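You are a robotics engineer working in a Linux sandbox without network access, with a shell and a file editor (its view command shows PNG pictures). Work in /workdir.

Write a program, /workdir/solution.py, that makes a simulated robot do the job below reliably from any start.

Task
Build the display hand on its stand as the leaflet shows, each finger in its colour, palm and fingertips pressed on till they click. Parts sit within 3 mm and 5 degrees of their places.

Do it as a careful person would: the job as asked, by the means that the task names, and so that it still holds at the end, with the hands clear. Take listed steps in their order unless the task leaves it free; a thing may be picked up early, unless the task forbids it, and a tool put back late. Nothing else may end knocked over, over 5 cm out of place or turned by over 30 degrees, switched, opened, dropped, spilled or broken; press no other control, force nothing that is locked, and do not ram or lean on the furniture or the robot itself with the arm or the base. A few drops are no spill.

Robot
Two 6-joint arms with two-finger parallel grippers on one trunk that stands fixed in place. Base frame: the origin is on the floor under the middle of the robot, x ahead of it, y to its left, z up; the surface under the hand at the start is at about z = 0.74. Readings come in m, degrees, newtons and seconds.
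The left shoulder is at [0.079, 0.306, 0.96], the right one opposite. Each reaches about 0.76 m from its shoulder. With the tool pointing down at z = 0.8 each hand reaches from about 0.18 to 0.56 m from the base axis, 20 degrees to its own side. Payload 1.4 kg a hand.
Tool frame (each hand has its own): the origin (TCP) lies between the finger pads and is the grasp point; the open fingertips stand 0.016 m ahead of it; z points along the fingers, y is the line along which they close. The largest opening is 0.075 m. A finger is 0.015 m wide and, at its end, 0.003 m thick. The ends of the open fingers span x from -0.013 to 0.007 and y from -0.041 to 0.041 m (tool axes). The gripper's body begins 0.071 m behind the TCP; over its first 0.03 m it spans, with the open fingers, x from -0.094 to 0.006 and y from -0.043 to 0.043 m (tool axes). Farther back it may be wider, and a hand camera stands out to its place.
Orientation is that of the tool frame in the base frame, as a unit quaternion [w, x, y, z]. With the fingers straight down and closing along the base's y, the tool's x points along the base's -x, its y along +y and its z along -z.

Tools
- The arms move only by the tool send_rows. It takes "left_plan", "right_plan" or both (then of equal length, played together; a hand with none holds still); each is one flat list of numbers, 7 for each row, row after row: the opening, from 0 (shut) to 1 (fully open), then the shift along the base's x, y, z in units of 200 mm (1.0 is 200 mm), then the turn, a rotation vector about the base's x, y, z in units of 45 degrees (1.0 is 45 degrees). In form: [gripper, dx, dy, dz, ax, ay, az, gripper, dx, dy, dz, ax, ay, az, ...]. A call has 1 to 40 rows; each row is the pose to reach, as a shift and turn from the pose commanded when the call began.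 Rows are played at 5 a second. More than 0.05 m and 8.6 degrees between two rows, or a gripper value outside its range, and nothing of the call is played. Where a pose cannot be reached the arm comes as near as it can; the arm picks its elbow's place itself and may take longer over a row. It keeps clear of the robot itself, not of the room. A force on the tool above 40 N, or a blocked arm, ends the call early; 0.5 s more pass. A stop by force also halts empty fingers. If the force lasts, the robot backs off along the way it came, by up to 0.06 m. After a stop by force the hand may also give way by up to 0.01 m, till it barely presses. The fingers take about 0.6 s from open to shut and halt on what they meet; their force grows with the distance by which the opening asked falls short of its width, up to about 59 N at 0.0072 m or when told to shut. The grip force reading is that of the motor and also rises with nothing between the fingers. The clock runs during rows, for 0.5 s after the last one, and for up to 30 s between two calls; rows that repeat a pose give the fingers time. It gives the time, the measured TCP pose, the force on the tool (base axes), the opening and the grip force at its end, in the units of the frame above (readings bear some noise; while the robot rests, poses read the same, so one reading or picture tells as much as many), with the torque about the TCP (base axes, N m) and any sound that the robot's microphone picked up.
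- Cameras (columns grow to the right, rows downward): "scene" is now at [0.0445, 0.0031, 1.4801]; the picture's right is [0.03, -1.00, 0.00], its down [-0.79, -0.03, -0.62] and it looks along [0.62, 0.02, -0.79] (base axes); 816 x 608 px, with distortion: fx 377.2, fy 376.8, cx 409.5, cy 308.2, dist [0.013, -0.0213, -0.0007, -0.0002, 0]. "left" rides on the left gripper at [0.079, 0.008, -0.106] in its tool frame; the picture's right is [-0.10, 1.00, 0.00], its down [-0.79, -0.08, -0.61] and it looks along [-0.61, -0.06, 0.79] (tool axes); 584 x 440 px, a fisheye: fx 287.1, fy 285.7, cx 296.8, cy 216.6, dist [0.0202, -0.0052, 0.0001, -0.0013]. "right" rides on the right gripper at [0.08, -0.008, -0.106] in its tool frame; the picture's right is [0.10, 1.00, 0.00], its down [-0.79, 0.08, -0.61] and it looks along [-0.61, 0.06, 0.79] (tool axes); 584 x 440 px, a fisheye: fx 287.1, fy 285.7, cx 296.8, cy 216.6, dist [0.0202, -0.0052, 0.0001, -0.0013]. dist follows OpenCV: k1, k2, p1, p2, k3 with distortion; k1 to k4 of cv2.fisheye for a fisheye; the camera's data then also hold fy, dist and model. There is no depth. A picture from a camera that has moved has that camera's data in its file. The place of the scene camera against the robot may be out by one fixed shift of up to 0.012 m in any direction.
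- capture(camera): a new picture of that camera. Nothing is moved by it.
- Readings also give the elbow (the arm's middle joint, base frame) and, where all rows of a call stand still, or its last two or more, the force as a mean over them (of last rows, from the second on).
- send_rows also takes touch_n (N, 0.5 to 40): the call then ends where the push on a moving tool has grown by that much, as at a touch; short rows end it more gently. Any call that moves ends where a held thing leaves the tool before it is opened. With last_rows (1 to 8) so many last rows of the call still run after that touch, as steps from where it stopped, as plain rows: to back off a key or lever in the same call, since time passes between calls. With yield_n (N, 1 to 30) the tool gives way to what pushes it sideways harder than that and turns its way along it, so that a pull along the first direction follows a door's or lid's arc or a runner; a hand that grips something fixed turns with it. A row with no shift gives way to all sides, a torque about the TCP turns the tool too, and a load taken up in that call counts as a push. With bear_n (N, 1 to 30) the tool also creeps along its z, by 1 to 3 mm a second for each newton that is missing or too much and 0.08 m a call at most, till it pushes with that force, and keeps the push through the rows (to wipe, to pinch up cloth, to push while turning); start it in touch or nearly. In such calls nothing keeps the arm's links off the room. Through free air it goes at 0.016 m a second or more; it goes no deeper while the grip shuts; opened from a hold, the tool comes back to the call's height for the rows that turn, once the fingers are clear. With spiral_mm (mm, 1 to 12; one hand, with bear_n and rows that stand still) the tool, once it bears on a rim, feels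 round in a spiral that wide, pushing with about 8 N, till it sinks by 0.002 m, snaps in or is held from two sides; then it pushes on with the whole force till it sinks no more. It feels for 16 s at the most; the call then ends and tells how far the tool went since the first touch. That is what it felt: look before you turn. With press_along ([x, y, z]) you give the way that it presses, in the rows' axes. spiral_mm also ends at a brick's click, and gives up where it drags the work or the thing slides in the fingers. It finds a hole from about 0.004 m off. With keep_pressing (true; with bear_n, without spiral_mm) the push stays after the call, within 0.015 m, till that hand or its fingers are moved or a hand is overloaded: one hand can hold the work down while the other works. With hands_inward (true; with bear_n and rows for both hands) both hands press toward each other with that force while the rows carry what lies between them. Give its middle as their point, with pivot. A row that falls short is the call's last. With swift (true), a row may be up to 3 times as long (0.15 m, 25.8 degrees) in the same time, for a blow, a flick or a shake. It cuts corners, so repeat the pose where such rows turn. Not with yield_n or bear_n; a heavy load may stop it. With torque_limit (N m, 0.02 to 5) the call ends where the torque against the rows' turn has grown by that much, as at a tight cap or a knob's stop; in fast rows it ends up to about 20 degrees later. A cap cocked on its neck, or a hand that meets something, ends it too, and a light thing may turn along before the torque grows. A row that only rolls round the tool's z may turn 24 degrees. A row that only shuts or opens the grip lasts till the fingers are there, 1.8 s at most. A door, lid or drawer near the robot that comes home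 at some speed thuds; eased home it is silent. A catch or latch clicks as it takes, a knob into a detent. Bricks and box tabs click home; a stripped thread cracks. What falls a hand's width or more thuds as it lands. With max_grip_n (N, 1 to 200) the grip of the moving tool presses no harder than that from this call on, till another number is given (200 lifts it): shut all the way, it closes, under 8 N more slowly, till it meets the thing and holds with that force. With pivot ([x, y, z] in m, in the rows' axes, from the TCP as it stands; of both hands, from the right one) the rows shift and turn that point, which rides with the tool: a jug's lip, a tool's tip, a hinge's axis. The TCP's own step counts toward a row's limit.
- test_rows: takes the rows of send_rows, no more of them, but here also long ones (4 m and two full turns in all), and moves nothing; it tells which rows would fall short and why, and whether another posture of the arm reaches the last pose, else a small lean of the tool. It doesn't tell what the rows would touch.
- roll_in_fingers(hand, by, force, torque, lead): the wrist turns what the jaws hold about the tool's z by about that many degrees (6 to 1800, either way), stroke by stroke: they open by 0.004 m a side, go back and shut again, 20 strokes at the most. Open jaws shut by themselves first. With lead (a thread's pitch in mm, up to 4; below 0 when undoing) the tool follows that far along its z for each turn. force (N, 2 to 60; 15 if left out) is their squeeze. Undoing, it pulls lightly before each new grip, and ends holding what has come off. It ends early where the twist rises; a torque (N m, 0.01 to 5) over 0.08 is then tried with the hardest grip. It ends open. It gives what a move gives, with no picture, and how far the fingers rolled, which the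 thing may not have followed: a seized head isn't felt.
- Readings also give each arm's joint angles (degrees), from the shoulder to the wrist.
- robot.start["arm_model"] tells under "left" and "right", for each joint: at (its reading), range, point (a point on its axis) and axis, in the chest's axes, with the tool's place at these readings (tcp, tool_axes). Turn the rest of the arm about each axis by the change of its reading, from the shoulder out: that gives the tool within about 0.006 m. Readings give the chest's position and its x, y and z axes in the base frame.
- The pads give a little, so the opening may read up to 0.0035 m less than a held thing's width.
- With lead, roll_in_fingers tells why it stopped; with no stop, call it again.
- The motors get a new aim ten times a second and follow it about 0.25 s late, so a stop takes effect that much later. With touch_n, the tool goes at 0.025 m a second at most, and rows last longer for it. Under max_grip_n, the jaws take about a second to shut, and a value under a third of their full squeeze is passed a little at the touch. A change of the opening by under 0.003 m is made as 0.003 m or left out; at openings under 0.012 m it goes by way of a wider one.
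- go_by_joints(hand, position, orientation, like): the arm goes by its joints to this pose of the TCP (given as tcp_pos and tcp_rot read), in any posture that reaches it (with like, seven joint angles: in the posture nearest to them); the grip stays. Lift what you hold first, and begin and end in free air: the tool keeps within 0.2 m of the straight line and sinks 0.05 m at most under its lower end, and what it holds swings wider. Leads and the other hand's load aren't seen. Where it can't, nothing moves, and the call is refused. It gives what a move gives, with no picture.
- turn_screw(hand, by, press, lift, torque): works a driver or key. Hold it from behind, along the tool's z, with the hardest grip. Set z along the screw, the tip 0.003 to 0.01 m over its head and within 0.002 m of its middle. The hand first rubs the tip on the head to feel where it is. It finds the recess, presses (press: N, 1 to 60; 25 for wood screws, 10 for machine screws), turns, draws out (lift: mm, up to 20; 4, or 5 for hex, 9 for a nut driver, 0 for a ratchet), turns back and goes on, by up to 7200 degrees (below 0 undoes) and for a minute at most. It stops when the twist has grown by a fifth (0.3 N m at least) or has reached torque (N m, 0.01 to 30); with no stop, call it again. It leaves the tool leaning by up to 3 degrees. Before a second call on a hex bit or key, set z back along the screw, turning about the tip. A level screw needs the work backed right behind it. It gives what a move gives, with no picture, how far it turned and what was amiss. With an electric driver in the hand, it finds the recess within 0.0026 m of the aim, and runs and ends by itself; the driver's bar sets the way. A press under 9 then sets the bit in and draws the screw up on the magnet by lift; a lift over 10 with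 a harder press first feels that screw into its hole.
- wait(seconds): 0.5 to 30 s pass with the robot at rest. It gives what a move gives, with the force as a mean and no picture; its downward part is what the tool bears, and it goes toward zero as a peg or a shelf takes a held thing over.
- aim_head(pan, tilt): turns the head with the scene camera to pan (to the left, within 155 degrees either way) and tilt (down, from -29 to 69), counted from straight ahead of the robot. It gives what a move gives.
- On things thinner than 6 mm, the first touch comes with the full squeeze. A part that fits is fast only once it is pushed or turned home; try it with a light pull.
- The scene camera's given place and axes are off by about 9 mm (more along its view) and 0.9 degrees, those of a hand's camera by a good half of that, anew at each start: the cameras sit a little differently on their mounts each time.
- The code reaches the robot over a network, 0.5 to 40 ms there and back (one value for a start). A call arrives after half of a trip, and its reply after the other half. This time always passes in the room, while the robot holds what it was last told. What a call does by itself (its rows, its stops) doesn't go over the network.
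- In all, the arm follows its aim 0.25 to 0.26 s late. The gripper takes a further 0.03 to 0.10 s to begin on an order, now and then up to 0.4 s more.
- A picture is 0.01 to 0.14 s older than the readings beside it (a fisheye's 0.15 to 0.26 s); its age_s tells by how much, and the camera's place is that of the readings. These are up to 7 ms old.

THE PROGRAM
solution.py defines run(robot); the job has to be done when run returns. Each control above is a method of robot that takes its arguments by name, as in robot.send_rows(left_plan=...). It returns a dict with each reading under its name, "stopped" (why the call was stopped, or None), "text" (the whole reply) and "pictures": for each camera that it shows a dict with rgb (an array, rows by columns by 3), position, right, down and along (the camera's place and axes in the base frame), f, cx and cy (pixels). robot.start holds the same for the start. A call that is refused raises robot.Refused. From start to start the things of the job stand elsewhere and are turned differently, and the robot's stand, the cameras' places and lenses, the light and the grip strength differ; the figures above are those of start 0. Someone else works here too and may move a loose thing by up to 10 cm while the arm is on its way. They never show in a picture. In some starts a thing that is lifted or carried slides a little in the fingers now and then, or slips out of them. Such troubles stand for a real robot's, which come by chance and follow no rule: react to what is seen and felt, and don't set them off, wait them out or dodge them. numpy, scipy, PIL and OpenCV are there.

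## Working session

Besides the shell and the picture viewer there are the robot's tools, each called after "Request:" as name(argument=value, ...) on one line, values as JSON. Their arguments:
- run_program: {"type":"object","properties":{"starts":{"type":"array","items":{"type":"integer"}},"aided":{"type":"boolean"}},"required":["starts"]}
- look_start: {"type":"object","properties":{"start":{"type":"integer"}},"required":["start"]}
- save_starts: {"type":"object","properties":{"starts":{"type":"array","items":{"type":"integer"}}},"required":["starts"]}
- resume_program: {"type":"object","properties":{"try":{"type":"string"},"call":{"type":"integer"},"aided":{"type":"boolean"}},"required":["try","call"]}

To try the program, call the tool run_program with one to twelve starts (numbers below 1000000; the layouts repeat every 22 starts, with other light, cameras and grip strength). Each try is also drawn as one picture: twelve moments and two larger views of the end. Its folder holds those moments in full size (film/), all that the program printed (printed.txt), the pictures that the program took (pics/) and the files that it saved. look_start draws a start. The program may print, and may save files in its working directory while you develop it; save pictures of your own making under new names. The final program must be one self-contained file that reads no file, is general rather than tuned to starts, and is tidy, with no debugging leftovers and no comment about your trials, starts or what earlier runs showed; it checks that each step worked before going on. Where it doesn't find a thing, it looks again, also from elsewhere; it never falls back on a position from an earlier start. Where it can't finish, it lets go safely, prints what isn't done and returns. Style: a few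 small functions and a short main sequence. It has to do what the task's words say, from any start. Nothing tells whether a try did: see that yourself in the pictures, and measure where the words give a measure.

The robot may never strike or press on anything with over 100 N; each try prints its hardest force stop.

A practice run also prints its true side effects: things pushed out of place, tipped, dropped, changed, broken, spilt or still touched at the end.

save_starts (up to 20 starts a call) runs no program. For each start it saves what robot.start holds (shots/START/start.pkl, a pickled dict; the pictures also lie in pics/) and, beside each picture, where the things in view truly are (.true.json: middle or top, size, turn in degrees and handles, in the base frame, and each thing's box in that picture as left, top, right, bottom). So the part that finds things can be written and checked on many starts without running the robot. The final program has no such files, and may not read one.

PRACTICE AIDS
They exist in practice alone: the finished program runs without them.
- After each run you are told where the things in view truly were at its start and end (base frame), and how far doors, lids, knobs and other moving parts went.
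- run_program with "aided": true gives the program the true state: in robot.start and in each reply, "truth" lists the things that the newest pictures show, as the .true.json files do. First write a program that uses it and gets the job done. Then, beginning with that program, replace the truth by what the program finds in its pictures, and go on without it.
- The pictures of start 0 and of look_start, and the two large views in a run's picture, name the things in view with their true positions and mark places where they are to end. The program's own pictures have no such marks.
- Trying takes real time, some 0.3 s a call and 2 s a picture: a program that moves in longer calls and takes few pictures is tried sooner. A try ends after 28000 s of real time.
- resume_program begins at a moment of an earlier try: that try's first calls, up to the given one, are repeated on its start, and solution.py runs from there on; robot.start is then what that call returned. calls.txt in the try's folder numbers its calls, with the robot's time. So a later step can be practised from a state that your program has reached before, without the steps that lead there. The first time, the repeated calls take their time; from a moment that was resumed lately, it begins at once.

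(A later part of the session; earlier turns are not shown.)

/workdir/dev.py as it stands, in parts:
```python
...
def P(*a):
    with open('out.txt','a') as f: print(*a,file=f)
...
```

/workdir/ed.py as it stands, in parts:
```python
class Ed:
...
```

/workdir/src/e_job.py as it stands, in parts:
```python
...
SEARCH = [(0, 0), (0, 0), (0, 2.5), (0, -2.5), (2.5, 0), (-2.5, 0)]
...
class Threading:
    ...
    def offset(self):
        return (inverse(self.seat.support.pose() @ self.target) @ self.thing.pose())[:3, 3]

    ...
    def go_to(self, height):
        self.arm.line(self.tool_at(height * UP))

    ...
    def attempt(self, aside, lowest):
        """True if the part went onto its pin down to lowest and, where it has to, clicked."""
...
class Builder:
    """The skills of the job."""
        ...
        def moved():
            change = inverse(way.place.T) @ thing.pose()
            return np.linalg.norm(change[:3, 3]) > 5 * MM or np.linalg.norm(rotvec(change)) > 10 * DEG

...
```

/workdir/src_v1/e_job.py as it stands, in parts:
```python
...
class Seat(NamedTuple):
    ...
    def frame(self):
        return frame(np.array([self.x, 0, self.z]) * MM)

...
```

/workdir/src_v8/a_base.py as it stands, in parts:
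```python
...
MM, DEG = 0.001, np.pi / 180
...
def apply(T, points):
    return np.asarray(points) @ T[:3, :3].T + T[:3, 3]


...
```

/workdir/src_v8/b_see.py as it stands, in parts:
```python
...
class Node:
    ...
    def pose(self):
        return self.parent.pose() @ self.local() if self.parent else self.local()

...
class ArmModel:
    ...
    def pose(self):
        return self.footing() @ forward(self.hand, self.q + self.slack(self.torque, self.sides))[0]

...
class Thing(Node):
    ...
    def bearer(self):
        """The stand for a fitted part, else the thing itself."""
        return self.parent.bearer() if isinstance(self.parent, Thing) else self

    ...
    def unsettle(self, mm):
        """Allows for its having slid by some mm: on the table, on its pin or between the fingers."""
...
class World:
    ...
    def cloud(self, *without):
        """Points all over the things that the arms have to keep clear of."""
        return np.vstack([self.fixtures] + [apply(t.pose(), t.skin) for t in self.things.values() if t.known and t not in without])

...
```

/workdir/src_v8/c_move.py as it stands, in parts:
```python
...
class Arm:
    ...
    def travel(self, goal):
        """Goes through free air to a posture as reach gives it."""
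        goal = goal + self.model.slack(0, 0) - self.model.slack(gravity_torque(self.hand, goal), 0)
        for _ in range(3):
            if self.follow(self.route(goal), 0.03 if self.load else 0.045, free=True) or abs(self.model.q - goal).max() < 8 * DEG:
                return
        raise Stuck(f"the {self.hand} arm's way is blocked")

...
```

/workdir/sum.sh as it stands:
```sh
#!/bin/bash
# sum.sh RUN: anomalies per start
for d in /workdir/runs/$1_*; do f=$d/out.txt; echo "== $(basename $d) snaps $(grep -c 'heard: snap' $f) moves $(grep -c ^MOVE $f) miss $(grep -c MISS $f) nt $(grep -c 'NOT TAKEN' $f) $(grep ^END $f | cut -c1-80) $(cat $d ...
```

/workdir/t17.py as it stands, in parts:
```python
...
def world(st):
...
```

```bash
cd /workdir && python3 - <<'E'
from ed import Ed
e=Ed('src/e_job.py')
e('''class Threading:
    """Brings a held part down its pin to target, its final pose on the support."""

    def __init__(self, arm, seat, target):
        self.arm, self.thing, self.seat, self.target, self.entry = arm, arm.load, seat, target, seat.entry * MM
''','''class Shifted(Exception):
    """The stand is no longer where a move was planned for."""


class Threading:
    """Brings a held part down its pin to target, its final pose on the support."""

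    def __init__(self, arm, seat, target, way):
        self.arm, self.thing, self.seat, self.target, self.way, self.entry = arm, arm.load, seat, target, way, seat.entry * MM

    def confirm_plan(self):
        if np.linalg.norm((self.seat.support.pose() @ self.target - self.way.place.T)[:3, 3]) > 25 * MM:
            raise Shifted

    def look(self, camera):
        shown = self.arm.world.look(camera)
        self.confirm_plan()
        return shown

    def approach(self):
        self.confirm_plan()
        self.arm.travel(self.way.hover)
        self.thing.unsettle(1)
        self.look(self.arm.hand)
''')
e('''            shown.update(self.arm.world.look(self.arm.hand))
''','''            shown.update(self.look(self.arm.hand))
''')
e('''                shown.update(self.arm.world.look("scene"))
''','''                shown.update(self.look("scene"))
''')
e('''    def attempt(self, aside, lowest):
        """True if the part went onto its pin down to lowest and, where it has to, clicked."""
''','''    def attempt(self, aside):
        """True if the part went down its pin as far as planned and, where it has to, clicked."""
''')
e('''        self.go_to(max(lowest, self.entry - 15 * MM))''','''        self.go_to(max(self.way.height, self.entry - 15 * MM))''')
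e('''        self.go_to(lowest)''','''        self.go_to(self.way.height)''')
e('''        thing, way, threading = move.thing, move.put, Threading(arm, seat, target)
        try:
            arm.travel(way.hover)
            thing.unsettle(1)
            self.world.look(arm.hand)
            if not any(threading.attempt(aside, way.height) for aside in SEARCH):
''','''        thing, way, threading = move.thing, move.put, Threading(arm, seat, target, move.put)
        try:
            threading.approach()
            if not any(map(threading.attempt, SEARCH)):
''')
e('''        except Slipped:
            if np.linalg.norm(threading.offset()[:2]) > 5 * MM:''','''        except Shifted:
            return
        except Slipped:
            if np.linalg.norm(threading.offset()[:2]) > 5 * MM:''')
e('''"""Puts the held part on its seat; it stays in the hand if it won't go on and comes off again."""''','''"""Puts the held part on its seat; it stays in the hand if it won't go on, or if the stand has been moved."""''')
e=Ed('dev.py')
e("lambda s,r,a,l:P('  in' if r","lambda s,r,a:P('  in' if r")
E
cat > e52.py <<'E'
def EXPERIMENT(robot):
    rng=np.random.default_rng(int(abs(robot.start['left_tcp_pos'][0])*1e4)); when=[0]+sorted(rng.choice(np.arange(2,18),2,replace=False)); n=[0]
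    rf=Builder.refresh; ad=Builder.advance; inadv=[False]
    def advance(s,seats): inadv[0]=True; ad(s,seats)
    def refresh(s):
        rf(s)
        if not inadv[0]: return
        inadv[0]=False; done=sum(isinstance(t.parent,Thing) for t in s.things.values())
        if when and done>=when[0]:
            when.pop(0); st=s.things['stand']; others=s.world.cloud(*[t for t in s.things.values() if t.bearer() is st])
            for _ in range(200):
                a=rng.uniform(0,6.28); T=frame(rng.uniform(.05,.09)*np.array([np.cos(a),np.sin(a),0]))@st.pose()
                if cKDTree(others).query(apply(T,st.skin))[0].min()>.01 and T[0,3]<.54: break
            else: return
            P('  INJECT stand shift',(T-st.pose())[:2,3]); st.pivot=frame((T-st.pose())[:3,3])@st.pivot
    Builder.refresh=refresh; Builder.advance=advance
    _run0(robot)
_run0=run
E
./mk.sh e52.py
```

```text
(no output)
```

Request:
run_program(starts=[88,89,90,92,95,96], aided=true)

```text
start 88: the program ran to its end; ended at 978 s after 547 calls; force stops 0; side effects: none; picture: runs/047_start88/film.png
truly, at the start (base frame, m): hand stand middle [0.476, -0.042, 0.777], turned -95.0 degrees; cuff middle [0.325, 0.005, 0.752], turned -53.0 degrees; wrist ring middle [0.423, -0.303, 0.747], turned 41.0 degrees; long finger segment middle [0.346, -0.074, 0.757], turned 131.0 degrees; long finger segment middle [0.562, -0.266, 0.755], turned -97.0 degrees; short finger segment middle [0.488, -0.18, 0.749], turned 12.0 degrees; long finger segment middle [0.416, -0.158, 0.758], turned -103.0 degrees; short finger segment middle [0.46, 0.37, 0.751], turned -42.0 degrees; long finger segment middle [0.369, 0.114, 0.756], turned -92.0 degrees; short finger segment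 middle [0.421, -0.418, 0.749], turned 13.0 degrees; long finger segment middle [0.366, -0.266, 0.752], turned -19.0 degrees; short finger segment middle [0.427, 0.234, 0.747], turned -82.0 degrees; palm middle [0.629, -0.149, 0.809], turned -69.0 degrees; fingertip middle [0.36, 0.375, 0.749], turned -177.0 degrees; fingertip middle [0.506, 0.138, 0.749], turned -61.0 degrees; fingertip middle [0.442, 0.131, 0.749], turned 160.0 degrees
truly, at the end (base frame, m): hand stand middle [0.476, -0.042, 0.777], turned -95.0 degrees; cuff middle [0.476, -0.042, 0.766], turned 29.0 degrees; wrist ring middle [0.476, -0.042, 0.785], turned 175.0 degrees; long finger segment middle [0.482, 0.019, 0.846], turned 119.0 degrees; long finger segment middle [0.479, -0.006, 0.878], turned -25.0 degrees; short finger segment middle [0.479, -0.006, 0.903], turned 78.0 degrees; long finger segment middle [0.477, -0.03, 0.881], turned -73.0 degrees; short finger segment middle [0.477, -0.03, 0.91], turned -96.0 degrees; long finger segment middle [0.475, -0.054, 0.879], turned -101.0 degrees; short finger segment middle [0.475, -0.054, 0.904], turned 78.0 degrees; long finger segment middle [0.473, -0.078, 0.875], turned 35.0 degrees; short finger segment middle [0.472, -0.078, 0.895], turned -78.0 degrees; palm middle [0.477, -0.03, 0.862], turned -95.0 degrees; fingertip middle [0.475, -0.054, 0.924], turned -111.0 degrees; fingertip middle [0.481, 0.019, 0.874], turned 101.0 degrees; fingertip middle [0.479, -0.006, 0.922], turned 86.0 degrees

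start 89: the program ran to its end; ended at 946 s after 576 calls; force stops 0; side effects: none; picture: runs/047_start89/film.png
truly, at the start (base frame, m): hand stand middle [0.488, 0.061, 0.777], turned -105.0 degrees; cuff middle [0.258, 0.207, 0.752], turned 49.0 degrees; wrist ring middle [0.284, -0.314, 0.747], turned -3.0 degrees; long finger segment middle [0.329, 0.384, 0.757], turned 54.0 degrees; long finger segment middle [0.375, -0.109, 0.755], turned 160.0 degrees; short finger segment middle [0.612, 0.034, 0.749], turned 83.0 degrees; long finger segment middle [0.391, 0.046, 0.758], turned -75.0 degrees; short finger segment middle [0.517, 0.346, 0.751], turned -158.0 degrees; long finger segment middle [0.489, 0.475, 0.756], turned -113.0 degrees; short finger segment middle [0.544, -0.333, 0.749], turned -98.0 degrees; long finger segment middle [0.369, 0.185, 0.752], turned 158.0 degrees; short finger segment middle [0.483, 0.209, 0.747], turned 66.0 degrees; palm middle [0.463, -0.131, 0.809], turned -76.0 degrees; fingertip middle [0.265, 0.32, 0.749], turned -75.0 degrees; fingertip middle [0.519, -0.214, 0.749], turned -126.0 degrees; fingertip middle [0.367, 0.342, 0.749], turned 94.0 degrees
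truly, at the end (base frame, m): hand stand middle [0.488, 0.061, 0.777], turned -105.0 degrees; cuff middle [0.488, 0.061, 0.766], turned -124.0 degrees; wrist ring middle [0.488, 0.061, 0.785], turned -34.0 degrees; long finger segment middle [0.505, 0.12, 0.846], turned 21.0 degrees; long finger segment middle [0.498, 0.095, 0.878], turned 146.0 degrees; short finger segment middle [0.498, 0.095, 0.903], turned 83.0 degrees; long finger segment middle [0.491, 0.072, 0.881], turned -119.0 degrees; short finger segment middle [0.491, 0.072, 0.91], turned -172.0 degrees; long finger segment middle [0.485, 0.049, 0.879], turned 142.0 degrees; short finger segment middle [0.485, 0.049, 0.904], turned -23.0 degrees; long finger segment middle [0.479, 0.026, 0.875], turned 161.0 degrees; short finger segment middle [0.478, 0.026, 0.895], turned -2.0 degrees; palm middle [0.491, 0.073, 0.862], turned -105.0 degrees; fingertip middle [0.504, 0.12, 0.873], turned 121.0 degrees; fingertip middle [0.491, 0.072, 0.931], turned 165.0 degrees; fingertip middle [0.498, 0.096, 0.922], turned 136.0 degrees

start 90: the program ran to its end; ended at 1071 s after 693 calls; force stops 0; side effects: none; picture: runs/047_start90/film.png
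truly, at the start (base frame, m): hand stand middle [0.28, 0.19, 0.777], turned -88.0 degrees; cuff middle [0.395, 0.394, 0.752], turned -140.0 degrees; wrist ring middle [0.324, -0.311, 0.747], turned -162.0 degrees; long finger segment middle [0.387, 0.221, 0.757], turned -164.0 degrees; long finger segment middle [0.593, -0.085, 0.755], turned 12.0 degrees; short finger segment middle [0.311, 0.003, 0.749], turned 37.0 degrees; long finger segment middle [0.45, -0.032, 0.758], turned 74.0 degrees; short finger segment middle [0.404, 0.112, 0.751], turned -128.0 degrees; long finger segment middle [0.379, 0.036, 0.756], turned -85.0 degrees; short finger segment middle [0.616, -0.271, 0.749], turned -129.0 degrees; long finger segment middle [0.463, 0.072, 0.752], turned 67.0 degrees; short finger segment middle [0.459, 0.126, 0.747], turned -92.0 degrees; palm middle [0.484, -0.202, 0.809], turned -88.0 degrees; fingertip middle [0.506, 0.015, 0.749], turned 143.0 degrees; fingertip middle [0.56, -0.13, 0.749], turned 157.0 degrees; fingertip middle [0.383, 0.502, 0.749], turned 151.0 degrees
truly, at the end (base frame, m): hand stand middle [0.28, 0.19, 0.777], turned -88.0 degrees; cuff middle [0.28, 0.19, 0.766], turned 105.0 degrees; wrist ring middle [0.28, 0.19, 0.785], turned -143.0 degrees; long finger segment middle [0.279, 0.252, 0.846], turned -96.0 degrees; long finger segment middle [0.279, 0.226, 0.878], turned 91.0 degrees; short finger segment middle [0.279, 0.226, 0.903], turned -10.0 degrees; long finger segment middle [0.28, 0.203, 0.881], turned 42.0 degrees; short finger segment middle [0.28, 0.202, 0.91], turned -90.0 degrees; long finger segment middle [0.28, 0.178, 0.879], turned -97.0 degrees; short finger segment middle [0.281, 0.178, 0.904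], turned -27.0 degrees; long finger segment middle [0.281, 0.155, 0.875], turned 99.0 degrees; short finger segment middle [0.28, 0.155, 0.895], turned -156.0 degrees; palm middle [0.28, 0.203, 0.862], turned -88.0 degrees; fingertip middle [0.278, 0.252, 0.873], turned 89.0 degrees; fingertip middle [0.28, 0.178, 0.924], turned -72.0 degrees; fingertip middle [0.279, 0.226, 0.922], turned 93.0 degrees

start 92: the program ran to its end; ended at 577 s after 364 calls; force stops 0; side effects: none; picture: runs/047_start92/film.png
truly, at the start (base frame, m): hand stand middle [0.48, 0.046, 0.777], turned -113.0 degrees; cuff middle [0.313, 0.123, 0.752], turned -56.0 degrees; wrist ring middle [0.75, -0.041, 0.747], turned -101.0 degrees; long finger segment middle [0.638, 0.184, 0.757], turned -162.0 degrees; long finger segment middle [0.601, 0.084, 0.755], turned 84.0 degrees; short finger segment middle [0.453, 0.406, 0.749], turned -59.0 degrees; long finger segment middle [0.289, -0.073, 0.758], turned 179.0 degrees; short finger segment middle [0.527, 0.302, 0.751], turned 110.0 degrees; long finger segment middle [0.542, 0.237, 0.756], turned 114.0 degrees; short finger segment middle [0.401, -0.074, 0.749], turned 129.0 degrees; long finger segment middle [0.436, -0.394, 0.752], turned 35.0 degrees; short finger segment middle [0.555, 0.409, 0.747], turned -151.0 degrees; palm middle [0.589, -0.086, 0.809], turned -89.0 degrees; fingertip middle [0.428, 0.231, 0.749], turned 140.0 degrees; fingertip middle [0.443, -0.073, 0.749], turned -5.0 degrees; fingertip middle [0.334, 0.422, 0.749], turned 168.0 degrees
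truly, at the end (base frame, m): hand stand middle [0.48, 0.046, 0.777], turned -113.0 degrees; cuff middle [0.48, 0.046, 0.766], turned -73.0 degrees; wrist ring middle [0.481, 0.047, 0.785], turned -45.0 degrees; long finger segment middle [0.505, 0.103, 0.846], turned 124.0 degrees; long finger segment middle [0.495, 0.079, 0.878], turned 68.0 degrees; short finger segment middle [0.453, 0.406, 0.749], turned -59.0 degrees; long finger segment middle [0.485, 0.058, 0.881], turned -140.0 degrees; short finger segment middle [0.527, 0.302, 0.751], turned 110.0 degrees; long finger segment middle [0.543, 0.238, 0.756], turned 115.0 degrees; short finger segment middle [0.401, -0.074, 0.749], turned 129.0 degrees; long finger segment middle [0.436, -0.394, 0.752], turned 35.0 degrees; short finger segment middle [0.555, 0.409, 0.747], turned -151.0 degrees; palm middle [0.485, 0.058, 0.862], turned -113.0 degrees; fingertip middle [0.428, 0.231, 0.749], turned 140.0 degrees; fingertip middle [0.437, -0.28, 0.748], turned 81.0 degrees; fingertip middle [0.334, 0.422, 0.749], turned 168.0 degrees
Stopped: the stand can't be found. Not fitted: long green segment, long purple segment, short red segment, short yellow segment, short green segment, short purple segment, fingertip, fingertip, fingertip, fingertip, fingertip.

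start 95: the program ran to its end; ended at 1180 s after 669 calls; force stops 0; side effects: none; picture: runs/047_start95/film.png
truly, at the start (base frame, m): hand stand middle [0.464, 0.005, 0.777], turned 106.0 degrees; cuff middle [0.326, 0.224, 0.752], turned -119.0 degrees; wrist ring middle [0.337, -0.211, 0.747], turned -117.0 degrees; long finger segment middle [0.511, 0.224, 0.757], turned 177.0 degrees; long finger segment middle [0.5, -0.272, 0.755], turned -32.0 degrees; short finger segment middle [0.254, -0.138, 0.749], turned -162.0 degrees; long finger segment middle [0.223, 0.086, 0.758], turned -35.0 degrees; short finger segment middle [0.352, 0.036, 0.751], turned 167.0 degrees; long finger segment middle [0.403, 0.373, 0.756], turned 22.0 degrees; short finger segment middle [0.325, -0.404, 0.749], turned -18.0 degrees; long finger segment middle [0.353, -0.031, 0.752], turned 164.0 degrees; short finger segment middle [0.248, 0.003, 0.747], turned -97.0 degrees; palm middle [0.592, -0.161, 0.809], turned -93.0 degrees; fingertip middle [0.273, 0.293, 0.749], turned -75.0 degrees; fingertip middle [0.198, -0.099, 0.749], turned 150.0 degrees; fingertip middle [0.466, 0.192, 0.749], turned -159.0 degrees
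truly, at the end (base frame, m): hand stand middle [0.464, 0.005, 0.777], turned 106.0 degrees; cuff middle [0.464, 0.006, 0.766], turned -46.0 degrees; wrist ring middle [0.464, 0.006, 0.785], turned 8.0 degrees; long finger segment middle [0.447, 0.065, 0.846], turned 152.0 degrees; long finger segment middle [0.454, 0.04, 0.878], turned 29.0 degrees; short finger segment middle [0.454, 0.04, 0.903], turned -7.0 degrees; long finger segment middle [0.461, 0.017, 0.881], turned -101.0 degrees; short finger segment middle [0.461, 0.017, 0.91], turned 169.0 degrees; long finger segment middle [0.467, -0.006, 0.879], turned 143.0 degrees; short finger segment middle [0.467, -0.006, 0.904], turned 131.0 degrees; long finger segment middle [0.474, -0.029, 0.875], turned -169.0 degrees; short finger segment middle [0.474, -0.029, 0.895], turned -111.0 degrees; palm middle [0.461, 0.017, 0.862], turned -74.0 degrees; fingertip middle [0.447, 0.064, 0.874], turned 124.0 degrees; fingertip middle [0.468, -0.006, 0.924], turned 60.0 degrees; fingertip middle [0.461, 0.017, 0.931], turned 90.0 degrees

start 96: the program ran to its end; ended at 942 s after 543 calls; force stops 0; side effects: none; picture: runs/047_start96/film.png
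truly, at the start (base frame, m): hand stand middle [0.352, -0.143, 0.777], turned -115.0 degrees; cuff middle [0.44, 0.143, 0.752], turned 167.0 degrees; wrist ring middle [0.299, -0.309, 0.747], turned 169.0 degrees; long finger segment middle [0.333, 0.259, 0.757], turned -110.0 degrees; long finger segment middle [0.655, -0.141, 0.755], turned 20.0 degrees; short finger segment middle [0.434, 0.268, 0.749], turned -1.0 degrees; long finger segment middle [0.33, 0.045, 0.758], turned 64.0 degrees; short finger segment middle [0.535, 0.207, 0.751], turned -100.0 degrees; long finger segment middle [0.322, 0.169, 0.756], turned -85.0 degrees; short finger segment middle [0.489, -0.311, 0.749], turned -97.0 degrees; long finger segment middle [0.236, -0.098, 0.752], turned -52.0 degrees; short finger segment middle [0.338, 0.334, 0.747], turned -37.0 degrees; palm middle [0.491, -0.169, 0.809], turned -83.0 degrees; fingertip middle [0.453, -0.007, 0.749], turned -55.0 degrees; fingertip middle [0.427, -0.303, 0.749], turned 72.0 degrees; fingertip middle [0.421, 0.309, 0.749], turned 75.0 degrees
truly, at the end (base frame, m): hand stand middle [0.352, -0.143, 0.777], turned -115.0 degrees; cuff middle [0.352, -0.143, 0.766], turned 157.0 degrees; wrist ring middle [0.352, -0.143, 0.785], turned -154.0 degrees; long finger segment middle [0.379, -0.088, 0.846], turned -123.0 degrees; long finger segment middle [0.368, -0.111, 0.878], turned 53.0 degrees; short finger segment middle [0.368, -0.111, 0.903], turned -73.0 degrees; long finger segment middle [0.357, -0.132, 0.881], turned 65.0 degrees; short finger segment middle [0.357, -0.133, 0.91], turned -147.0 degrees; long finger segment middle [0.347, -0.154, 0.879], turned -107.0 degrees; short finger segment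 middle [0.347, -0.154, 0.904], turned -37.0 degrees; long finger segment middle [0.337, -0.176, 0.875], turned 169.0 degrees; short finger segment middle [0.337, -0.175, 0.895], turned -78.0 degrees; palm middle [0.358, -0.132, 0.862], turned -115.0 degrees; fingertip middle [0.368, -0.111, 0.922], turned -119.0 degrees; fingertip middle [0.337, -0.176, 0.913], turned -99.0 degrees; fingertip middle [0.379, -0.088, 0.873], turned 112.0 degrees
```

```bash
cd /workdir; ./sum.sh 047; for d in runs/047_*; do echo "== $d"; grep -A22 "INJECT" $d/out.txt | grep -vE "nudge|true " | cut -c1-130 | awk '/INJECT/{c=0} c++<13'; done
```

```text
== 047_start88 snaps 6 moves 23 miss 0 nt 0 END [] 
== 047_start89 snaps 6 moves 24 miss 6 nt 2 END [] 
 cuff r30 seat 0 cost | MISS (0, 0) [-0.54 0.94 65.39] [0.2, -0.3, -0.4]
 cuff r30 seat 0 cost | MISS (0, 0) [ 0.31 2.16 67.94] [3.7, 3.2, -0.2]
 cuff r30 seat 0 cost | MISS (0, 2.5) [-0.18 4.87 67.6 ] [-0.2, -1.4, 0.0]
 cuff r30 seat 0 cost | MISS (0, -2.5) [ 0.42 -1.33 63.61] [5.9, 2.5, -0.7]
 cuff r30 seat 0 cost | MISS (2.5, 0) [ 1.64 1.89 68.09] [-3.6, -0.7, -1.4]
 cuff r30 seat 0 cost | MISS (-2.5, 0) [-2.84 0.75 63.75] [0.5, 1.1, -0.8]
== 047_start90 snaps 6 moves 23 miss 18 nt 0 END [] 
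 cuff l-20 seat 0 cost | MISS (0, 0) [ 4.19 2.8 66.3 ] [-0.5, 1.1, -0.5]
 cuff l-20 seat 0 cost | MISS (0, 0) [ 4.32 3.17 66.1 ] [-1.3, 0.5, -0.8]
 cuff l-20 seat 0 cost | MISS (0, 2.5) [ 3.3 4.42 64.37] [0.5, -0.1, 0.5]
 cuff l-20 seat 0 cost | MISS (0, -2.5) [ 4.72 0.69 66.68] [-1.0, 0.2, 0.4]
 cuff l-20 seat 0 cost | MISS (2.5, 0) [ 6.6 2.58 66.51] [-1.1, 0.0, -0.1]
 cuff l-20 seat 0 cost | MISS (-2.5, 0) [ 2.35 3.53 67.08] [-0.7, 0.1, -0.9]
 palm r30 seat 0 cost | ! 143 stopped in row 5 (right hand): the held thing left the tool; the commanded pose is now the measured one []
 palm r30 seat 0 cost | SLIP in take call 143
 long purple segment l0 seat | MISS (0, 0) [ 0.02 0.51 49.77] [1.1, -0.1, 0.6]
 long purple segment l0 seat | MISS (0, 0) [ 0.4 -1.6 56.61] [0.2, -0.2, -1.9]
 long purple segment l0 seat | MISS (0, 2.5) [-0.28 2.06 55.11] [-0.8, -0.4, 0.4]
 long purple segment l0 seat | MISS (0, -2.5) [ 0.61 -3.88 56.5 ] [-0.9, 0.9, -1.4]
 long purple segment l0 seat | MISS (2.5, 0) [ 3.29 -1.51 56.48] [-1.1, 0.9, -1.9]
 long purple segment l0 seat | MISS (-2.5, 0) [-2.54 -0.96 57.06] [0.7, 0.0, -0.5]
 short green segment r30 seat | MISS (0, 0) [-0.07 -0.47 28.66] [-0.7, -1.4, -1.9]
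 short green segment r30 seat | MISS (0, 0) [ 0.13 0.19 35.38] [-0.5, -0.9, 0.9]
 short green segment r30 seat | MISS (0, 2.5) [ 0.27 2.01 32.1 ] [0.0, -2.6, -0.9]
 short green segment r30 seat | MISS (0, -2.5) [ 0.17 -2.63 32.97] [-1.0, -1.9, -0.5]
 short green segment r30 seat | MISS (2.5, 0) [ 3.57 -0.09 36.41] [0.1, -3.0, 0.3]
 short green segment r30 seat | MISS (-2.5, 0) [-2.38 -0.6 34. ] [0.2, 1.3, -0.2]
== 047_start92 snaps 1 moves 10 miss 12 nt 0 END ['short red segment', 'short yellow segment', 'long green segment', 'short g Stopped: the stand can't be found. Not fitted: long green segment, long purple segment, short red segment, short yellow segment, short green segment, short purple segment, fingertip, fingertip, fingertip, fingertip, fingertip.
 cuff l0 seat 0 cost | MISS (0, 0) [ 0.74 -1.79 63.17] [-1.9, 1.8, -0.7]
 cuff l0 seat 0 cost | MISS (0, 0) [ 0.6 -1.41 64.59] [3.9, -1.1, -0.1]
 cuff l0 seat 0 cost | MISS (0, 2.5) [ 1.31 -0.31 67.16] [-1.6, 0.9, -1.3]
 cuff l0 seat 0 cost | MISS (0, -2.5) [ 0.47 -3.62 64.9 ] [-1.6, 1.6, 0.8]
 cuff l0 seat 0 cost | MISS (2.5, 0) [ 3.14 -1.61 65.55] [-1.8, 1.4, 0.7]
 cuff l0 seat 0 cost | MISS (-2.5, 0) [-2.34 -1.92 65.04] [-0.9, -0.2, -1.2]
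 long green segment l30 seat | MISS (0, 0) [ 0.22 -0.13 67.8 ] [-1.0, 0.3, -1.4]
 long green segment l30 seat | MISS (0, 0) [ 0.29 -0.54 69.93] [0.6, 0.4, 0.8]
 long green segment l30 seat | MISS (0, 2.5) [-0.35 2.36 67.56] [-5.7, 2.9, -2.8]
 long green segment l30 seat | MISS (0, -2.5) [-0.08 -3.38 67.35] [-0.7, 0.3, 0.8]
 long green segment l30 seat | MISS (2.5, 0) [ 2.83 -0.5 68.09] [1.3, -1.4, 1.0]
 long green segment l30 seat | MISS (-2.5, 0) [-2.4 -0.57 66.9 ] [1.1, -0.7, -0.2]
== 047_start95 snaps 6 moves 24 miss 12 nt 0 END [] 
 cuff r30 seat 0 cost | MISS (0, 0) [ 1.11 2.34 67.3 ] [0.5, 0.2, 0.2]
 cuff r30 seat 0 cost | MISS (0, 0) [ 0.35 1.67 66.95] [0.6, 0.6, 0.2]
 cuff r30 seat 0 cost | MISS (0, 2.5) [ 0.1 4.28 67.29] [-1.2, -0.7, -0.2]
 cuff r30 seat 0 cost | MISS (0, -2.5) [ 0.36 -0.8 64.85] [2.3, 2.2, -0.6]
 cuff r30 seat 0 cost | MISS (2.5, 0) [ 3.13 2.19 68.51] [0.6, 1.0, -0.3]
 cuff r30 seat 0 cost | MISS (-2.5, 0) [-1.4 1.5 64.25] [1.9, 2.2, -0.4]
 long green segment l40 seat | MISS (0, 0) [ 0.53 0.53 62.72] [1.8, -1.4, 0.1]
 long green segment l40 seat | MISS (0, 0) [ 0.23 0.31 71.53] [-1.8, 0.9, -1.7]
 long green segment l40 seat | MISS (0, 2.5) [-0.42 3.1 65.9 ] [1.6, -0.8, -0.3]
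 long green segment l40 seat | MISS (0, -2.5) [-0.54 -2.8 67.37] [1.1, -1.4, -0.2]
 long green segment l40 seat | MISS (2.5, 0) [ 2.36 0.59 68.18] [0.9, -1.6, 0.4]
 long green segment l40 seat | MISS (-2.5, 0) [-2.72 0.91 70.58] [-0.3, 1.7, -0.2]
== 047_start96 snaps 6 moves 21 miss 6 nt 0 END [] 
 cuff l0 seat 0 cost | MISS (0, 0) [-0.51 -1.3 66.48] [-1.0, 2.6, 0.0]
 cuff l0 seat 0 cost | MISS (0, 0) [-1.1 -2.22 67.21] [-0.2, -0.4, -0.1]
 cuff l0 seat 0 cost | MISS (0, 2.5) [-0.75 1.51 64.98] [0.6, -1.7, 0.2]
 cuff l0 seat 0 cost | MISS (0, -2.5) [-1.35 -4.81 67.85] [-1.3, 2.0, -0.4]
 cuff l0 seat 0 cost | MISS (2.5, 0) [ 1.9 -1.45 64.97] [-0.5, 0.7, 0.1]
 cuff l0 seat 0 cost | MISS (-2.5, 0) [-4.16 -2.06 68.65] [-0.9, 1.6, 0.0]
== runs/047_start88
  INJECT stand shift [0.04 0.04]
MOVE cuff l30 seat 0 cost 0.5 0.1 h 7 from [0.33 0.01] call 40
  look 16 call 42 l 9 min 0.62 d 0.3 0.12 lost ['stand']
  look 17 call 44 l 7 min 0.76 d 0.4 0.13 lost ['stand']
  look 18 call 48 l 9 min 0.57 d 0.4 0.07 held 0.78 d[-0.21 -0.03 -0.27] [-0.    0.2  -0.08] lost ['stand']
  took width 0.0519
  look 19 call 50 l 8 min 0.84 d 0.5 0.10 held 0.84 d[-0.14 -0.03  0.23] [ 0.07 -0.17 -0.07]
  look 20 call 52 l 9 min 0.77 d 0.3 0.07 held 0.77 d[ 0.02  0.02 -0.09] [-0.18 -0.03 -0.22]
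  look 21 call 56 l 11 min 0.69 d 0.6 0.07
 OVERVIEW []
  look 22 call 58 s 18 min 0.87 d 0.0 0.00
  NOW cuff [0.33 0.01 0.75] [0. 0. 1.] 
MOVE cuff r0 seat 0 cost 0.1 0.3 h 0 from [0.33 0.01] call 58
  INJECT stand shift [ 0.   -0.09]
MOVE short green segment r20 seat 12 cost 0.2 0.2 h 14 from [ 0.42 -0.41] call 313
  look 103 call 316 r 2 min 0.88 d 0.4 0.05
  look 104 call 318 r 2 min 0.78 d 0.1 0.03
  look 105 call 321 r 2 min 0.88 d 0.1 0.02 held 0.90 d[-0.22  0.11  0.11] [-0.26  0.35  0.15]
  took width 0.017
  look 106 call 323 r 2 min 0.90 d 0.6 0.14 held 0.92 d[-0.14  0.03  0.13] [-0.11 -0.14  0.08] lost ['fingertip 4']
  look 107 call 325 r 2 min 0.85 d 0.6 0.12 held 0.95 d[-0.    0.03  0.1 ] [-0.1   0.32  0.06] lost ['fingertip 4']
  look 108 call 326 s 6 min 0.88 d 0.0 0.00 held 0.00 d[0. 0. 0.] [-0.  0. -0.]
  look 109 call 328 r 2 min 0.89 d 0.4 0.07 held 0.94 d[-0.04  0.02  0.09] [-0.1   0.2   0.08]
  look 110 call 332 r 2 min 0.88 d 0.3 0.07
 OVERVIEW []
  look 111 call 334 s 12 min 0.65 d 0.0 0.00
  INJECT stand shift [-0.01 -0.06]
MOVE fingertip 5 r70 seat 36 cost 0.6 0.6 h 0 from [ 0.37 -0.47] call 399
  look 135 call 403 r 2 min 0.74 d 1.0 0.21
  look 136 call 405 r 1 min 0.88 d 0.7 0.09
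  look 137 call 408 r 2 min 0.79 d 0.1 0.04 held 0.91 d[ 0.05  0.07 -0.13] [-0.02  0.9   0.04]
  took width 0.0163
  look 138 call 410 r 2 min 0.73 d 1.0 0.18 held 0.78 d[-0.36  0.02  0.36] [-0.08  0.35  0.26]
  look 139 call 412 r 2 min 0.75 d 0.1 0.02 held 0.75 d[-0.09  0.04  0.07] [-0.04  0.03  0.12]
  look 140 call 413 s 4 min 0.88 d 0.0 0.00 held 0.00 d[ 0.  0. -0.] [ 0.  0. -0.]
  look 141 call 415 r 2 min 0.66 d 0.4 0.16 held 0.92 d[ 0.2   0.01 -0.19] [ 0.01  0.27 -0.05]
  look 142 call 419 r 3 min 0.82 d 0.6 0.09
 OVERVIEW []
  look 143 call 421 s 12 min 0.50 d 0.0 0.00
== runs/047_start89
  INJECT stand shift [ 0.01 -0.06]
MOVE cuff r30 seat 0 cost 0.6 0.1 h 7 from [0.28 0.21] call 37
  look 15 call 41 r 8 min 0.88 d 2.5 0.64
  look 16 call 43 r 7 min 0.79 d 1.0 0.29
  look 17 call 47 r 7 min 0.80 d 1.9 0.16 held 0.80 d[-0.07  0.08 -0.24] [-0.17 -0.13  0.16]
  took width 0.0525
  look 18 call 49 r 9 min 0.72 d 0.2 0.09 held 0.72 d[-0.01 -0.04 -0.  ] [0.19 0.04 0.12] lost ['stand']
  look 19 call 51 r 9 min 0.78 d 1.6 0.17 held 0.78 d[-0.04 -0.    0.07] [-0.02 -0.    0.05] lost ['stand']
  look 20 call 52 s 13 min 0.56 d 0.0 0.00 held 0.56 d[ 0.07 -0.   -0.08] [-0.    0.   -0.01] lost ['stand']
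  look 21 call 54 r 9 min 0.74 d 0.0 0.03 held 0.74 d[-0.04 -0.   -0.  ] [ 0.02 -0.    0.08] lost ['stand']
  look 22 call 55 s 13 min 0.54 d 0.0 0.00 held 0.54 d[ 0.07 -0.   -0.08] [ 0.  0. -0.] lost ['stand']
  MISS (0, 0) [-0.54  0.94 65.39] [0.2, -0.3, -0.4]
  look 23 call 57 r 9 min 0.80 d 0.3 0.05 held 0.80 d[-0.05 -0.    0.07] [0.01 0.02 0.  ] lost ['stand']
  INJECT stand shift [-0.   -0.07]
MOVE long red segment l30 seat -36 cost 0.1 0.3 h 0 from [ 0.39 -0.11] call 200
  look 80 call 202 l 2 min 0.95 d 0.7 0.11
  look 81 call 204 l 2 min 0.92 d 0.6 0.07
  look 82 call 209 l 3 min 0.81 d 0.8 0.14 held 0.87 d[-1.58  0.18 -0.26] [-0.34 -1.02  0.11] lost ['stand']
  took width 0.0185
  look 83 call 212 l 1 min 0.93 d 0.0 0.00 held 0.93 d[ 0.99 -0.1   0.85] [ 0.06  0.94 -0.13] lost ['stand']
  look 84 call 214 l 1 min 0.86 d 0.0 0.00 held 0.86 d[-0.02 -0.02  0.14] [-0.05  0.41 -0.06] lost ['stand']
  look 85 call 215 s 9 min 0.67 d 0.0 0.00 held 0.67 d[ 0.06  0.   -0.05] [-0.02  0.2  -0.  ]
  look 86 call 217 l 4 min 0.65 d 0.3 0.08 held 0.84 d[-0.07  0.01  0.19] [-0.08  0.27 -0.03]
  look 87 call 221 l 3 min 0.71 d 1.3 0.21
 OVERVIEW []
  look 88 call 224 s 16 min 0.80 d 0.0 0.00
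  INJECT stand shift [-0.06  0.02]
MOVE fingertip 2 l-50 stop[0.35 0.38]up cost 0.9 3.5 h 0 from [0.57 0.28] call 492
  look 174 call 494 l 1 min 0.92 d 1.4 0.21
  look 175 call 496 l 1 min 0.86 d 0.3 0.05
  look 176 call 500 l 0 min 0.00 d 0.0 0.00 held 0.00 d[0. 0. 0.] [0. 0. 0.]
  took width 0.0164
  look 177 call 502 l 1 min 0.53 d 0.0 0.00 held 0.53 d[0.05 0.11 0.06] [-0.01  0.01  0.02]
  look 178 call 506 l 1 min 0.90 d 2.0 0.14
  NOW fingertip 2 [0.35 0.37 0.75] [0. 0. 1.] 
MOVE fingertip 2 l10 seat 12 cost 0.2 0.2 h 0 from [0.35 0.37] call 506
  look 179 call 508 l 1 min 0.92 d 0.9 0.14
  look 180 call 510 l 1 min 0.88 d 0.4 0.06
  look 181 call 514 l 1 min 0.93 d 0.0 0.00 held 0.93 d[-0.37 -0.01 -0.19] [0.16 0.29 0.04]
== runs/047_start90
  INJECT stand shift [-0.07 -0.02]
MOVE cuff l-20 seat 0 cost 0.4 0.9 h 0 from [0.41 0.41] call 20
  look 10 call 23 l 1 min 0.95 d 2.2 0.32
  look 11 call 25 l 1 min 0.82 d 1.0 0.14
  look 12 call 28 l 1 min 0.84 d 0.0 0.01 held 0.84 d[ 0.62 -0.07 -0.22] [0.38 0.09 0.31]
  took width 0.0515
  look 13 call 30 l 4 min 0.74 d 0.2 0.05 held 0.74 d[ 0.12 -0.08  0.11] [0.31 0.31 0.11] lost ['stand']
  look 14 call 32 l 4 min 0.74 d 0.1 0.05 held 0.74 d[-0.01 -0.02  0.02] [ 0.08 -0.13 -0.11] lost ['stand']
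  look 15 call 33 s 15 min 0.63 d 0.0 0.00 held 0.63 d[-0.04 -0.01  0.1 ] [-0.01  0.01  0.  ] lost ['stand']
  look 16 call 36 l 5 min 0.73 d 0.2 0.08 held 0.73 d[ 0.01 -0.03 -0.02] [0.09 0.11 0.02] lost ['stand']
  look 17 call 37 s 15 min 0.72 d 0.0 0.00 held 0.72 d[ 0.02 -0.    0.02] [ 0.    0.04 -0.  ] lost ['stand']
  MISS (0, 0) [ 4.19  2.8  66.3 ] [-0.5, 1.1, -0.5]
  look 18 call 39 l 4 min 0.74 d 0.3 0.11 held 0.74 d[-0.01 -0.02  0.04] [ 0.07  0.24 -0.03] lost ['stand']
  INJECT stand shift [-0.05  0.04]
MOVE long purple segment l0 seat 36 cost 0.1 0.3 h 24 from [0.48 0.08] call 276
  look 101 call 278 l 6 min 0.73 d 0.8 0.11
  look 102 call 280 l 5 min 0.72 d 0.5 0.07
  look 103 call 286 l 6 min 0.52 d 0.4 0.10 held 0.93 d[ 0.02 -0.15  0.33] [ 0.34 -0.63  0.03]
  took width 0.0198
  look 104 call 288 l 4 min 0.88 d 0.7 0.23 held 0.89 d[ 0.01  0.   -0.13] [-0.08 -0.28 -0.05]
  look 105 call 290 l 2 min 0.77 d 0.9 0.23 held 0.93 d[ 0.06 -0.02  0.02] [ 0.18  0.35 -0.04]
  look 106 call 291 s 8 min 0.80 d 0.0 0.00 held 0.00 d[0. 0. 0.] [0. 0. 0.] lost ['stand']
  look 107 call 295 l 2 min 0.92 d 0.2 0.06 held 0.93 d[ 0.04 -0.01  0.  ] [ 0.11  0.03 -0.03] lost ['stand']
  look 108 call 296 s 8 min 0.82 d 0.0 0.00 held 0.00 d[0. 0. 0.] [0. 0. 0.] lost ['stand']
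  MISS (0, 0) [ 0.02  0.51 49.77] [1.1, -0.1, 0.6]
  look 109 call 298 l 4 min 0.87 d 0.1 0.04 held 0.93 d[-0.   -0.   -0.05] [-0.   -0.1  -0.05] lost ['stand']
  INJECT stand shift [-0.07  0.04]
MOVE short green segment r30 seat 12 cost 0.4 0.3 h 0 from [ 0.63 -0.26] call 415
  look 154 call 418 r 2 min 0.85 d 2.1 0.25
  look 155 call 420 r 2 min 0.87 d 0.7 0.09
  look 156 call 428 r 2 min 0.77 d 0.1 0.01 held 0.77 d[0.21 0.1  0.12] [-0.12  1.18  0.08]
  took width 0.0179
  look 157 call 431 r 2 min 0.72 d 0.2 0.05 held 0.72 d[ 0.29 -0.08 -0.42] [ 0.03  0.66 -0.  ]
  look 158 call 433 r 1 min 0.80 d 0.0 0.00 held 0.80 d[ 0.03  0.   -0.05] [-0.09 -0.19  0.05]
  look 159 call 434 s 1 min 0.98 d 0.0 0.00 held 0.00 d[0. 0. 0.] [0. 0. 0.]
  look 160 call 440 r 1 min 0.75 d 0.0 0.00 held 0.75 d[ 0.02  0.01 -0.04] [-0.06 -0.22  0.09] lost ['fingertip 5']
  look 161 call 441 s 1 min 0.98 d 0.0 0.00 held 0.00 d[0. 0. 0.] [0. 0. 0.] lost ['fingertip 5']
  look 162 call 444 r 1 min 0.74 d 0.0 0.00 held 0.74 d[-0.02  0.01 -0.03] [-0.   -0.25  0.01] lost ['fingertip 5']
  look 163 call 445 s 1 min 0.97 d 0.0 0.00 held 0.00 d[0. 0. 0.] [0. 0. 0.] lost ['fingertip 5']
== runs/047_start92
  INJECT stand shift [-0.07  0.05]
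MOVE cuff l0 seat 0 cost 0.1 0.1 h 0 from [0.32 0.12] call 34
  look 15 call 37 l 4 min 0.82 d 0.9 0.17 lost ['stand']
  look 16 call 39 l 4 min 0.59 d 1.1 0.10 lost ['stand']
  look 17 call 42 l 4 min 0.86 d 0.1 0.15 held 0.86 d[-0.48  0.1  -0.31] [ 0.02  0.82 -0.64] lost ['stand']
  took width 0.0518
  look 18 call 44 l 9 min 0.73 d 0.5 0.07 held 0.73 d[-0.23  0.02  0.19] [-0.12 -0.95 -0.34] lost ['stand']
  look 19 call 46 l 8 min 0.81 d 0.2 0.07 held 0.81 d[-0.02 -0.    0.05] [ 0.02 -0.01 -0.21] lost ['stand']
  look 20 call 47 s 9 min 0.79 d 0.0 0.00 held 0.79 d[-0.03 -0.    0.05] [-0.   -0.03  0.02] lost ['stand']
  look 21 call 49 l 7 min 0.81 d 0.4 0.09 held 0.81 d[-0.06 -0.01  0.07] [ 0.04 -0.21 -0.12] lost ['stand']
  look 22 call 50 s 9 min 0.74 d 0.0 0.00 held 0.74 d[ 0.01  0.   -0.01] [-0. -0. -0.] lost ['stand']
  MISS (0, 0) [ 0.74 -1.79 63.17] [-1.9, 1.8, -0.7]
  look 23 call 52 l 8 min 0.67 d 0.3 0.10 held 0.80 d[-0.01  0.   -0.02] [-0.01 -0.05 -0.12] lost ['stand']
  INJECT stand shift [-0.04  0.05]
MOVE long green segment l30 seat 12 cost 0.1 0.3 h 15 from [0.55 0.23] call 283
  look 107 call 285 l 3 min 0.90 d 0.7 0.12
  look 108 call 287 l 3 min 0.82 d 0.6 0.10
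  look 109 call 291 l 3 min 0.90 d 0.7 0.12 held 0.90 d[-0.6  -0.1   0.24] [ 0.13 -0.85 -0.04]
  took width 0.0196
  look 110 call 293 l 6 min 0.79 d 1.0 0.17 held 0.87 d[-0.1   0.03  0.08] [-0.13 -0.92  0.07]
  look 111 call 295 l 6 min 0.87 d 0.4 0.11 held 0.87 d[-0.    0.01 -0.04] [ 0.02 -0.09  0.03]
  look 112 call 296 s 7 min 0.71 d 0.0 0.00 held 0.71 d[ 0.18 -0.01 -0.28] [ 0.   -0.08 -0.02]
  look 113 call 298 l 6 min 0.89 d 0.4 0.09 held 0.89 d[-0.08  0.01  0.  ] [ 0.03 -0.27  0.02]
  look 114 call 299 s 7 min 0.76 d 0.0 0.00 held 0.76 d[ 0.06 -0.   -0.11] [-0.01 -0.08 -0.03]
  MISS (0, 0) [ 0.22 -0.13 67.8 ] [-1.0, 0.3, -1.4]
  look 115 call 301 l 6 min 0.89 d 0.1 0.01 held 0.89 d[-0.04  0.01  0.02] [ 0.04 -0.06  0.04]
== runs/047_start95
  INJECT stand shift [0.06 0.01]
MOVE cuff r30 seat 0 cost 0.6 0.1 h 7 from [0.34 0.22] call 60
  look 23 call 63 r 5 min 0.80 d 1.2 0.40
  look 24 call 65 r 5 min 0.69 d 1.0 0.25
  look 25 call 69 r 5 min 0.77 d 0.4 0.15 held 0.77 d[-0.02  0.19 -0.44] [-0.41 -0.21  0.19]
  took width 0.0526
  look 26 call 71 r 6 min 0.70 d 1.0 0.17 held 0.77 d[ 0.21 -0.06 -0.17] [ 0.13  0.29 -0.06] lost ['stand']
  look 27 call 73 r 5 min 0.67 d 0.8 0.23 held 0.79 d[-0.03 -0.    0.04] [-0.09 -0.06 -0.19] lost ['stand']
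  look 28 call 74 s 12 min 0.60 d 0.0 0.00 held 0.00 d[-0. -0.  0.] [-0.  0. -0.] lost ['stand']
  look 29 call 76 r 6 min 0.70 d 0.2 0.05 held 0.78 d[ 0.02 -0.   -0.01] [-0.13  0.03 -0.23] lost ['stand']
  look 30 call 77 s 12 min 0.60 d 0.0 0.00 held 0.00 d[-0. -0.  0.] [-0.  0. -0.] lost ['stand']
  MISS (0, 0) [ 1.11  2.34 67.3 ] [0.5, 0.2, 0.2]
  look 31 call 79 r 5 min 0.65 d 0.2 0.05 held 0.75 d[-0.03 -0.    0.01] [-0.07 -0.07 -0.2 ] lost ['stand']
  INJECT stand shift [-0.   -0.08]
MOVE long green segment l40 seat 12 cost 0.2 0.3 h 0 from [0.42 0.36] call 272
  look 104 call 275 l 2 min 0.86 d 0.4 0.10
  look 105 call 277 l 2 min 0.75 d 0.8 0.14
  look 106 call 280 l 2 min 0.87 d 0.1 0.02 held 0.90 d[ 0.01  0.02 -0.41] [-0.11  0.2   0.05]
  took width 0.0184
  look 107 call 283 l 3 min 0.91 d 0.8 0.15 held 0.94 d[1.21 0.05 1.15] [-0.13 -0.13 -0.12]
  look 108 call 285 l 3 min 0.86 d 0.3 0.05 held 0.94 d[-0.05  0.02  0.08] [-0.13 -0.11 -0.09]
  look 109 call 286 s 7 min 0.59 d 0.0 0.00 held 0.00 d[-0. -0. -0.] [ 0. -0. -0.] lost ['stand']
  look 110 call 288 l 3 min 0.86 d 0.2 0.04 held 0.94 d[-0.06  0.    0.14] [-0.14 -0.25 -0.14] lost ['stand']
  look 111 call 289 s 7 min 0.61 d 0.0 0.00 held 0.00 d[ 0. -0. -0.] [ 0. -0. -0.] lost ['stand']
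  MISS (0, 0) [ 0.53  0.53 62.72] [1.8, -1.4, 0.1]
  look 112 call 291 l 3 min 0.85 d 0.1 0.02 held 0.93 d[-0.02  0.01  0.03] [-0.1  -0.09 -0.08] lost ['stand']
  INJECT stand shift [-0.06  0.05]
MOVE short purple segment r40 seat 36 cost 0.8 0.4 h 0 from [ 0.26 -0.01] call 452
  look 176 call 454 r 4 min 0.81 d 1.3 0.24
  look 177 call 456 r 3 min 0.59 d 0.8 0.15
  look 178 call 459 r 4 min 0.87 d 0.6 0.09 held 0.91 d[-0.34  0.05 -0.13] [-0.05  0.05  0.07]
  took width 0.0169
  look 179 call 461 r 3 min 0.89 d 0.2 0.03 held 0.95 d[-0.01 -0.   -0.13] [ 0.07 -0.47 -0.01] lost ['fingertip 3']
  look 180 call 463 r 3 min 0.85 d 0.1 0.02 held 0.95 d[-0.05  0.01  0.07] [ 0.02 -0.22  0.01] lost ['fingertip 3']
  look 181 call 464 s 6 min 0.91 d 0.0 0.00 held 0.00 d[-0. -0. -0.] [-0. -0. -0.]
  look 182 call 466 r 6 min 0.88 d 0.5 0.10 held 0.90 d[0.08 0.01 0.05] [ 0.08  0.55 -0.04]
  look 183 call 470 r 6 min 0.86 d 1.1 0.15
 OVERVIEW []
  look 184 call 473 s 11 min 0.72 d 0.0 0.00
== runs/047_start96
  INJECT stand shift [-0.04  0.02]
MOVE cuff l0 seat 0 cost 0.1 0.4 h 0 from [0.45 0.15] call 35
  look 15 call 38 l 9 min 0.67 d 2.3 0.14
  look 16 call 40 l 7 min 0.49 d 0.8 0.12
  look 17 call 43 l 10 min 0.54 d 0.2 0.02 held 0.89 d[ 0.1  -0.03 -0.2 ] [0.3  0.51 0.43]
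  took width 0.0514
  look 18 call 45 l 13 min 0.71 d 0.6 0.21 held 0.81 d[ 0.09 -0.03 -0.09] [0.16 0.05 0.38] lost ['stand']
  look 19 call 47 l 13 min 0.68 d 0.5 0.09 held 0.83 d[ 0.01 -0.03 -0.02] [ 0.18 -0.03  0.12] lost ['stand']
  look 20 call 48 s 6 min 0.64 d 0.0 0.00 held 0.64 d[ 0.04 -0.   -0.04] [ 0.01  0.   -0.  ] lost ['stand']
  look 21 call 52 l 13 min 0.73 d 0.1 0.02 held 0.83 d[-0.01 -0.02  0.02] [0.11 0.04 0.12] lost ['stand']
  look 22 call 53 s 5 min 0.69 d 0.0 0.00 held 0.69 d[ 0.04 -0.   -0.05] [ 0.   -0.02 -0.  ] lost ['stand']
  MISS (0, 0) [-0.51 -1.3  66.48] [-1.0, 2.6, 0.0]
  look 23 call 55 l 13 min 0.72 d 0.3 0.05 held 0.84 d[-0.01 -0.02  0.01] [0.06 0.01 0.08] lost ['stand']
  INJECT stand shift [-0.04 -0.03]
MOVE short green segment r0 seat 12 cost 0.0 0.2 h 7 from [ 0.49 -0.3 ] call 345
  look 129 call 349 r 2 min 0.90 d 0.9 0.15
  look 130 call 351 r 2 min 0.88 d 0.4 0.06
  look 131 call 355 r 2 min 0.91 d 0.3 0.05 held 0.96 d[-0.22 -0.06  0.01] [-0.12  0.15  0.02]
  took width 0.0181
  look 132 call 357 r 2 min 0.93 d 0.8 0.22 held 0.96 d[0.01 0.04 0.05] [-0.13  0.39 -0.05] lost ['stand']
  look 133 call 359 r 2 min 0.93 d 0.2 0.04 held 0.93 d[0.02 0.02 0.09] [-0.09  0.45 -0.01] lost ['stand']
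  look 134 call 360 s 6 min 0.86 d 0.0 0.00 held 0.00 d[-0. -0.  0.] [ 0. -0.  0.]
  look 135 call 362 r 2 min 0.92 d 1.0 0.15 held 0.98 d[-0.08 -0.01  0.12] [0.01 0.06 0.01]
  look 136 call 366 r 2 min 0.91 d 0.5 0.05
 OVERVIEW []
  look 137 call 368 s 15 min 0.55 d 0.0 0.00
```

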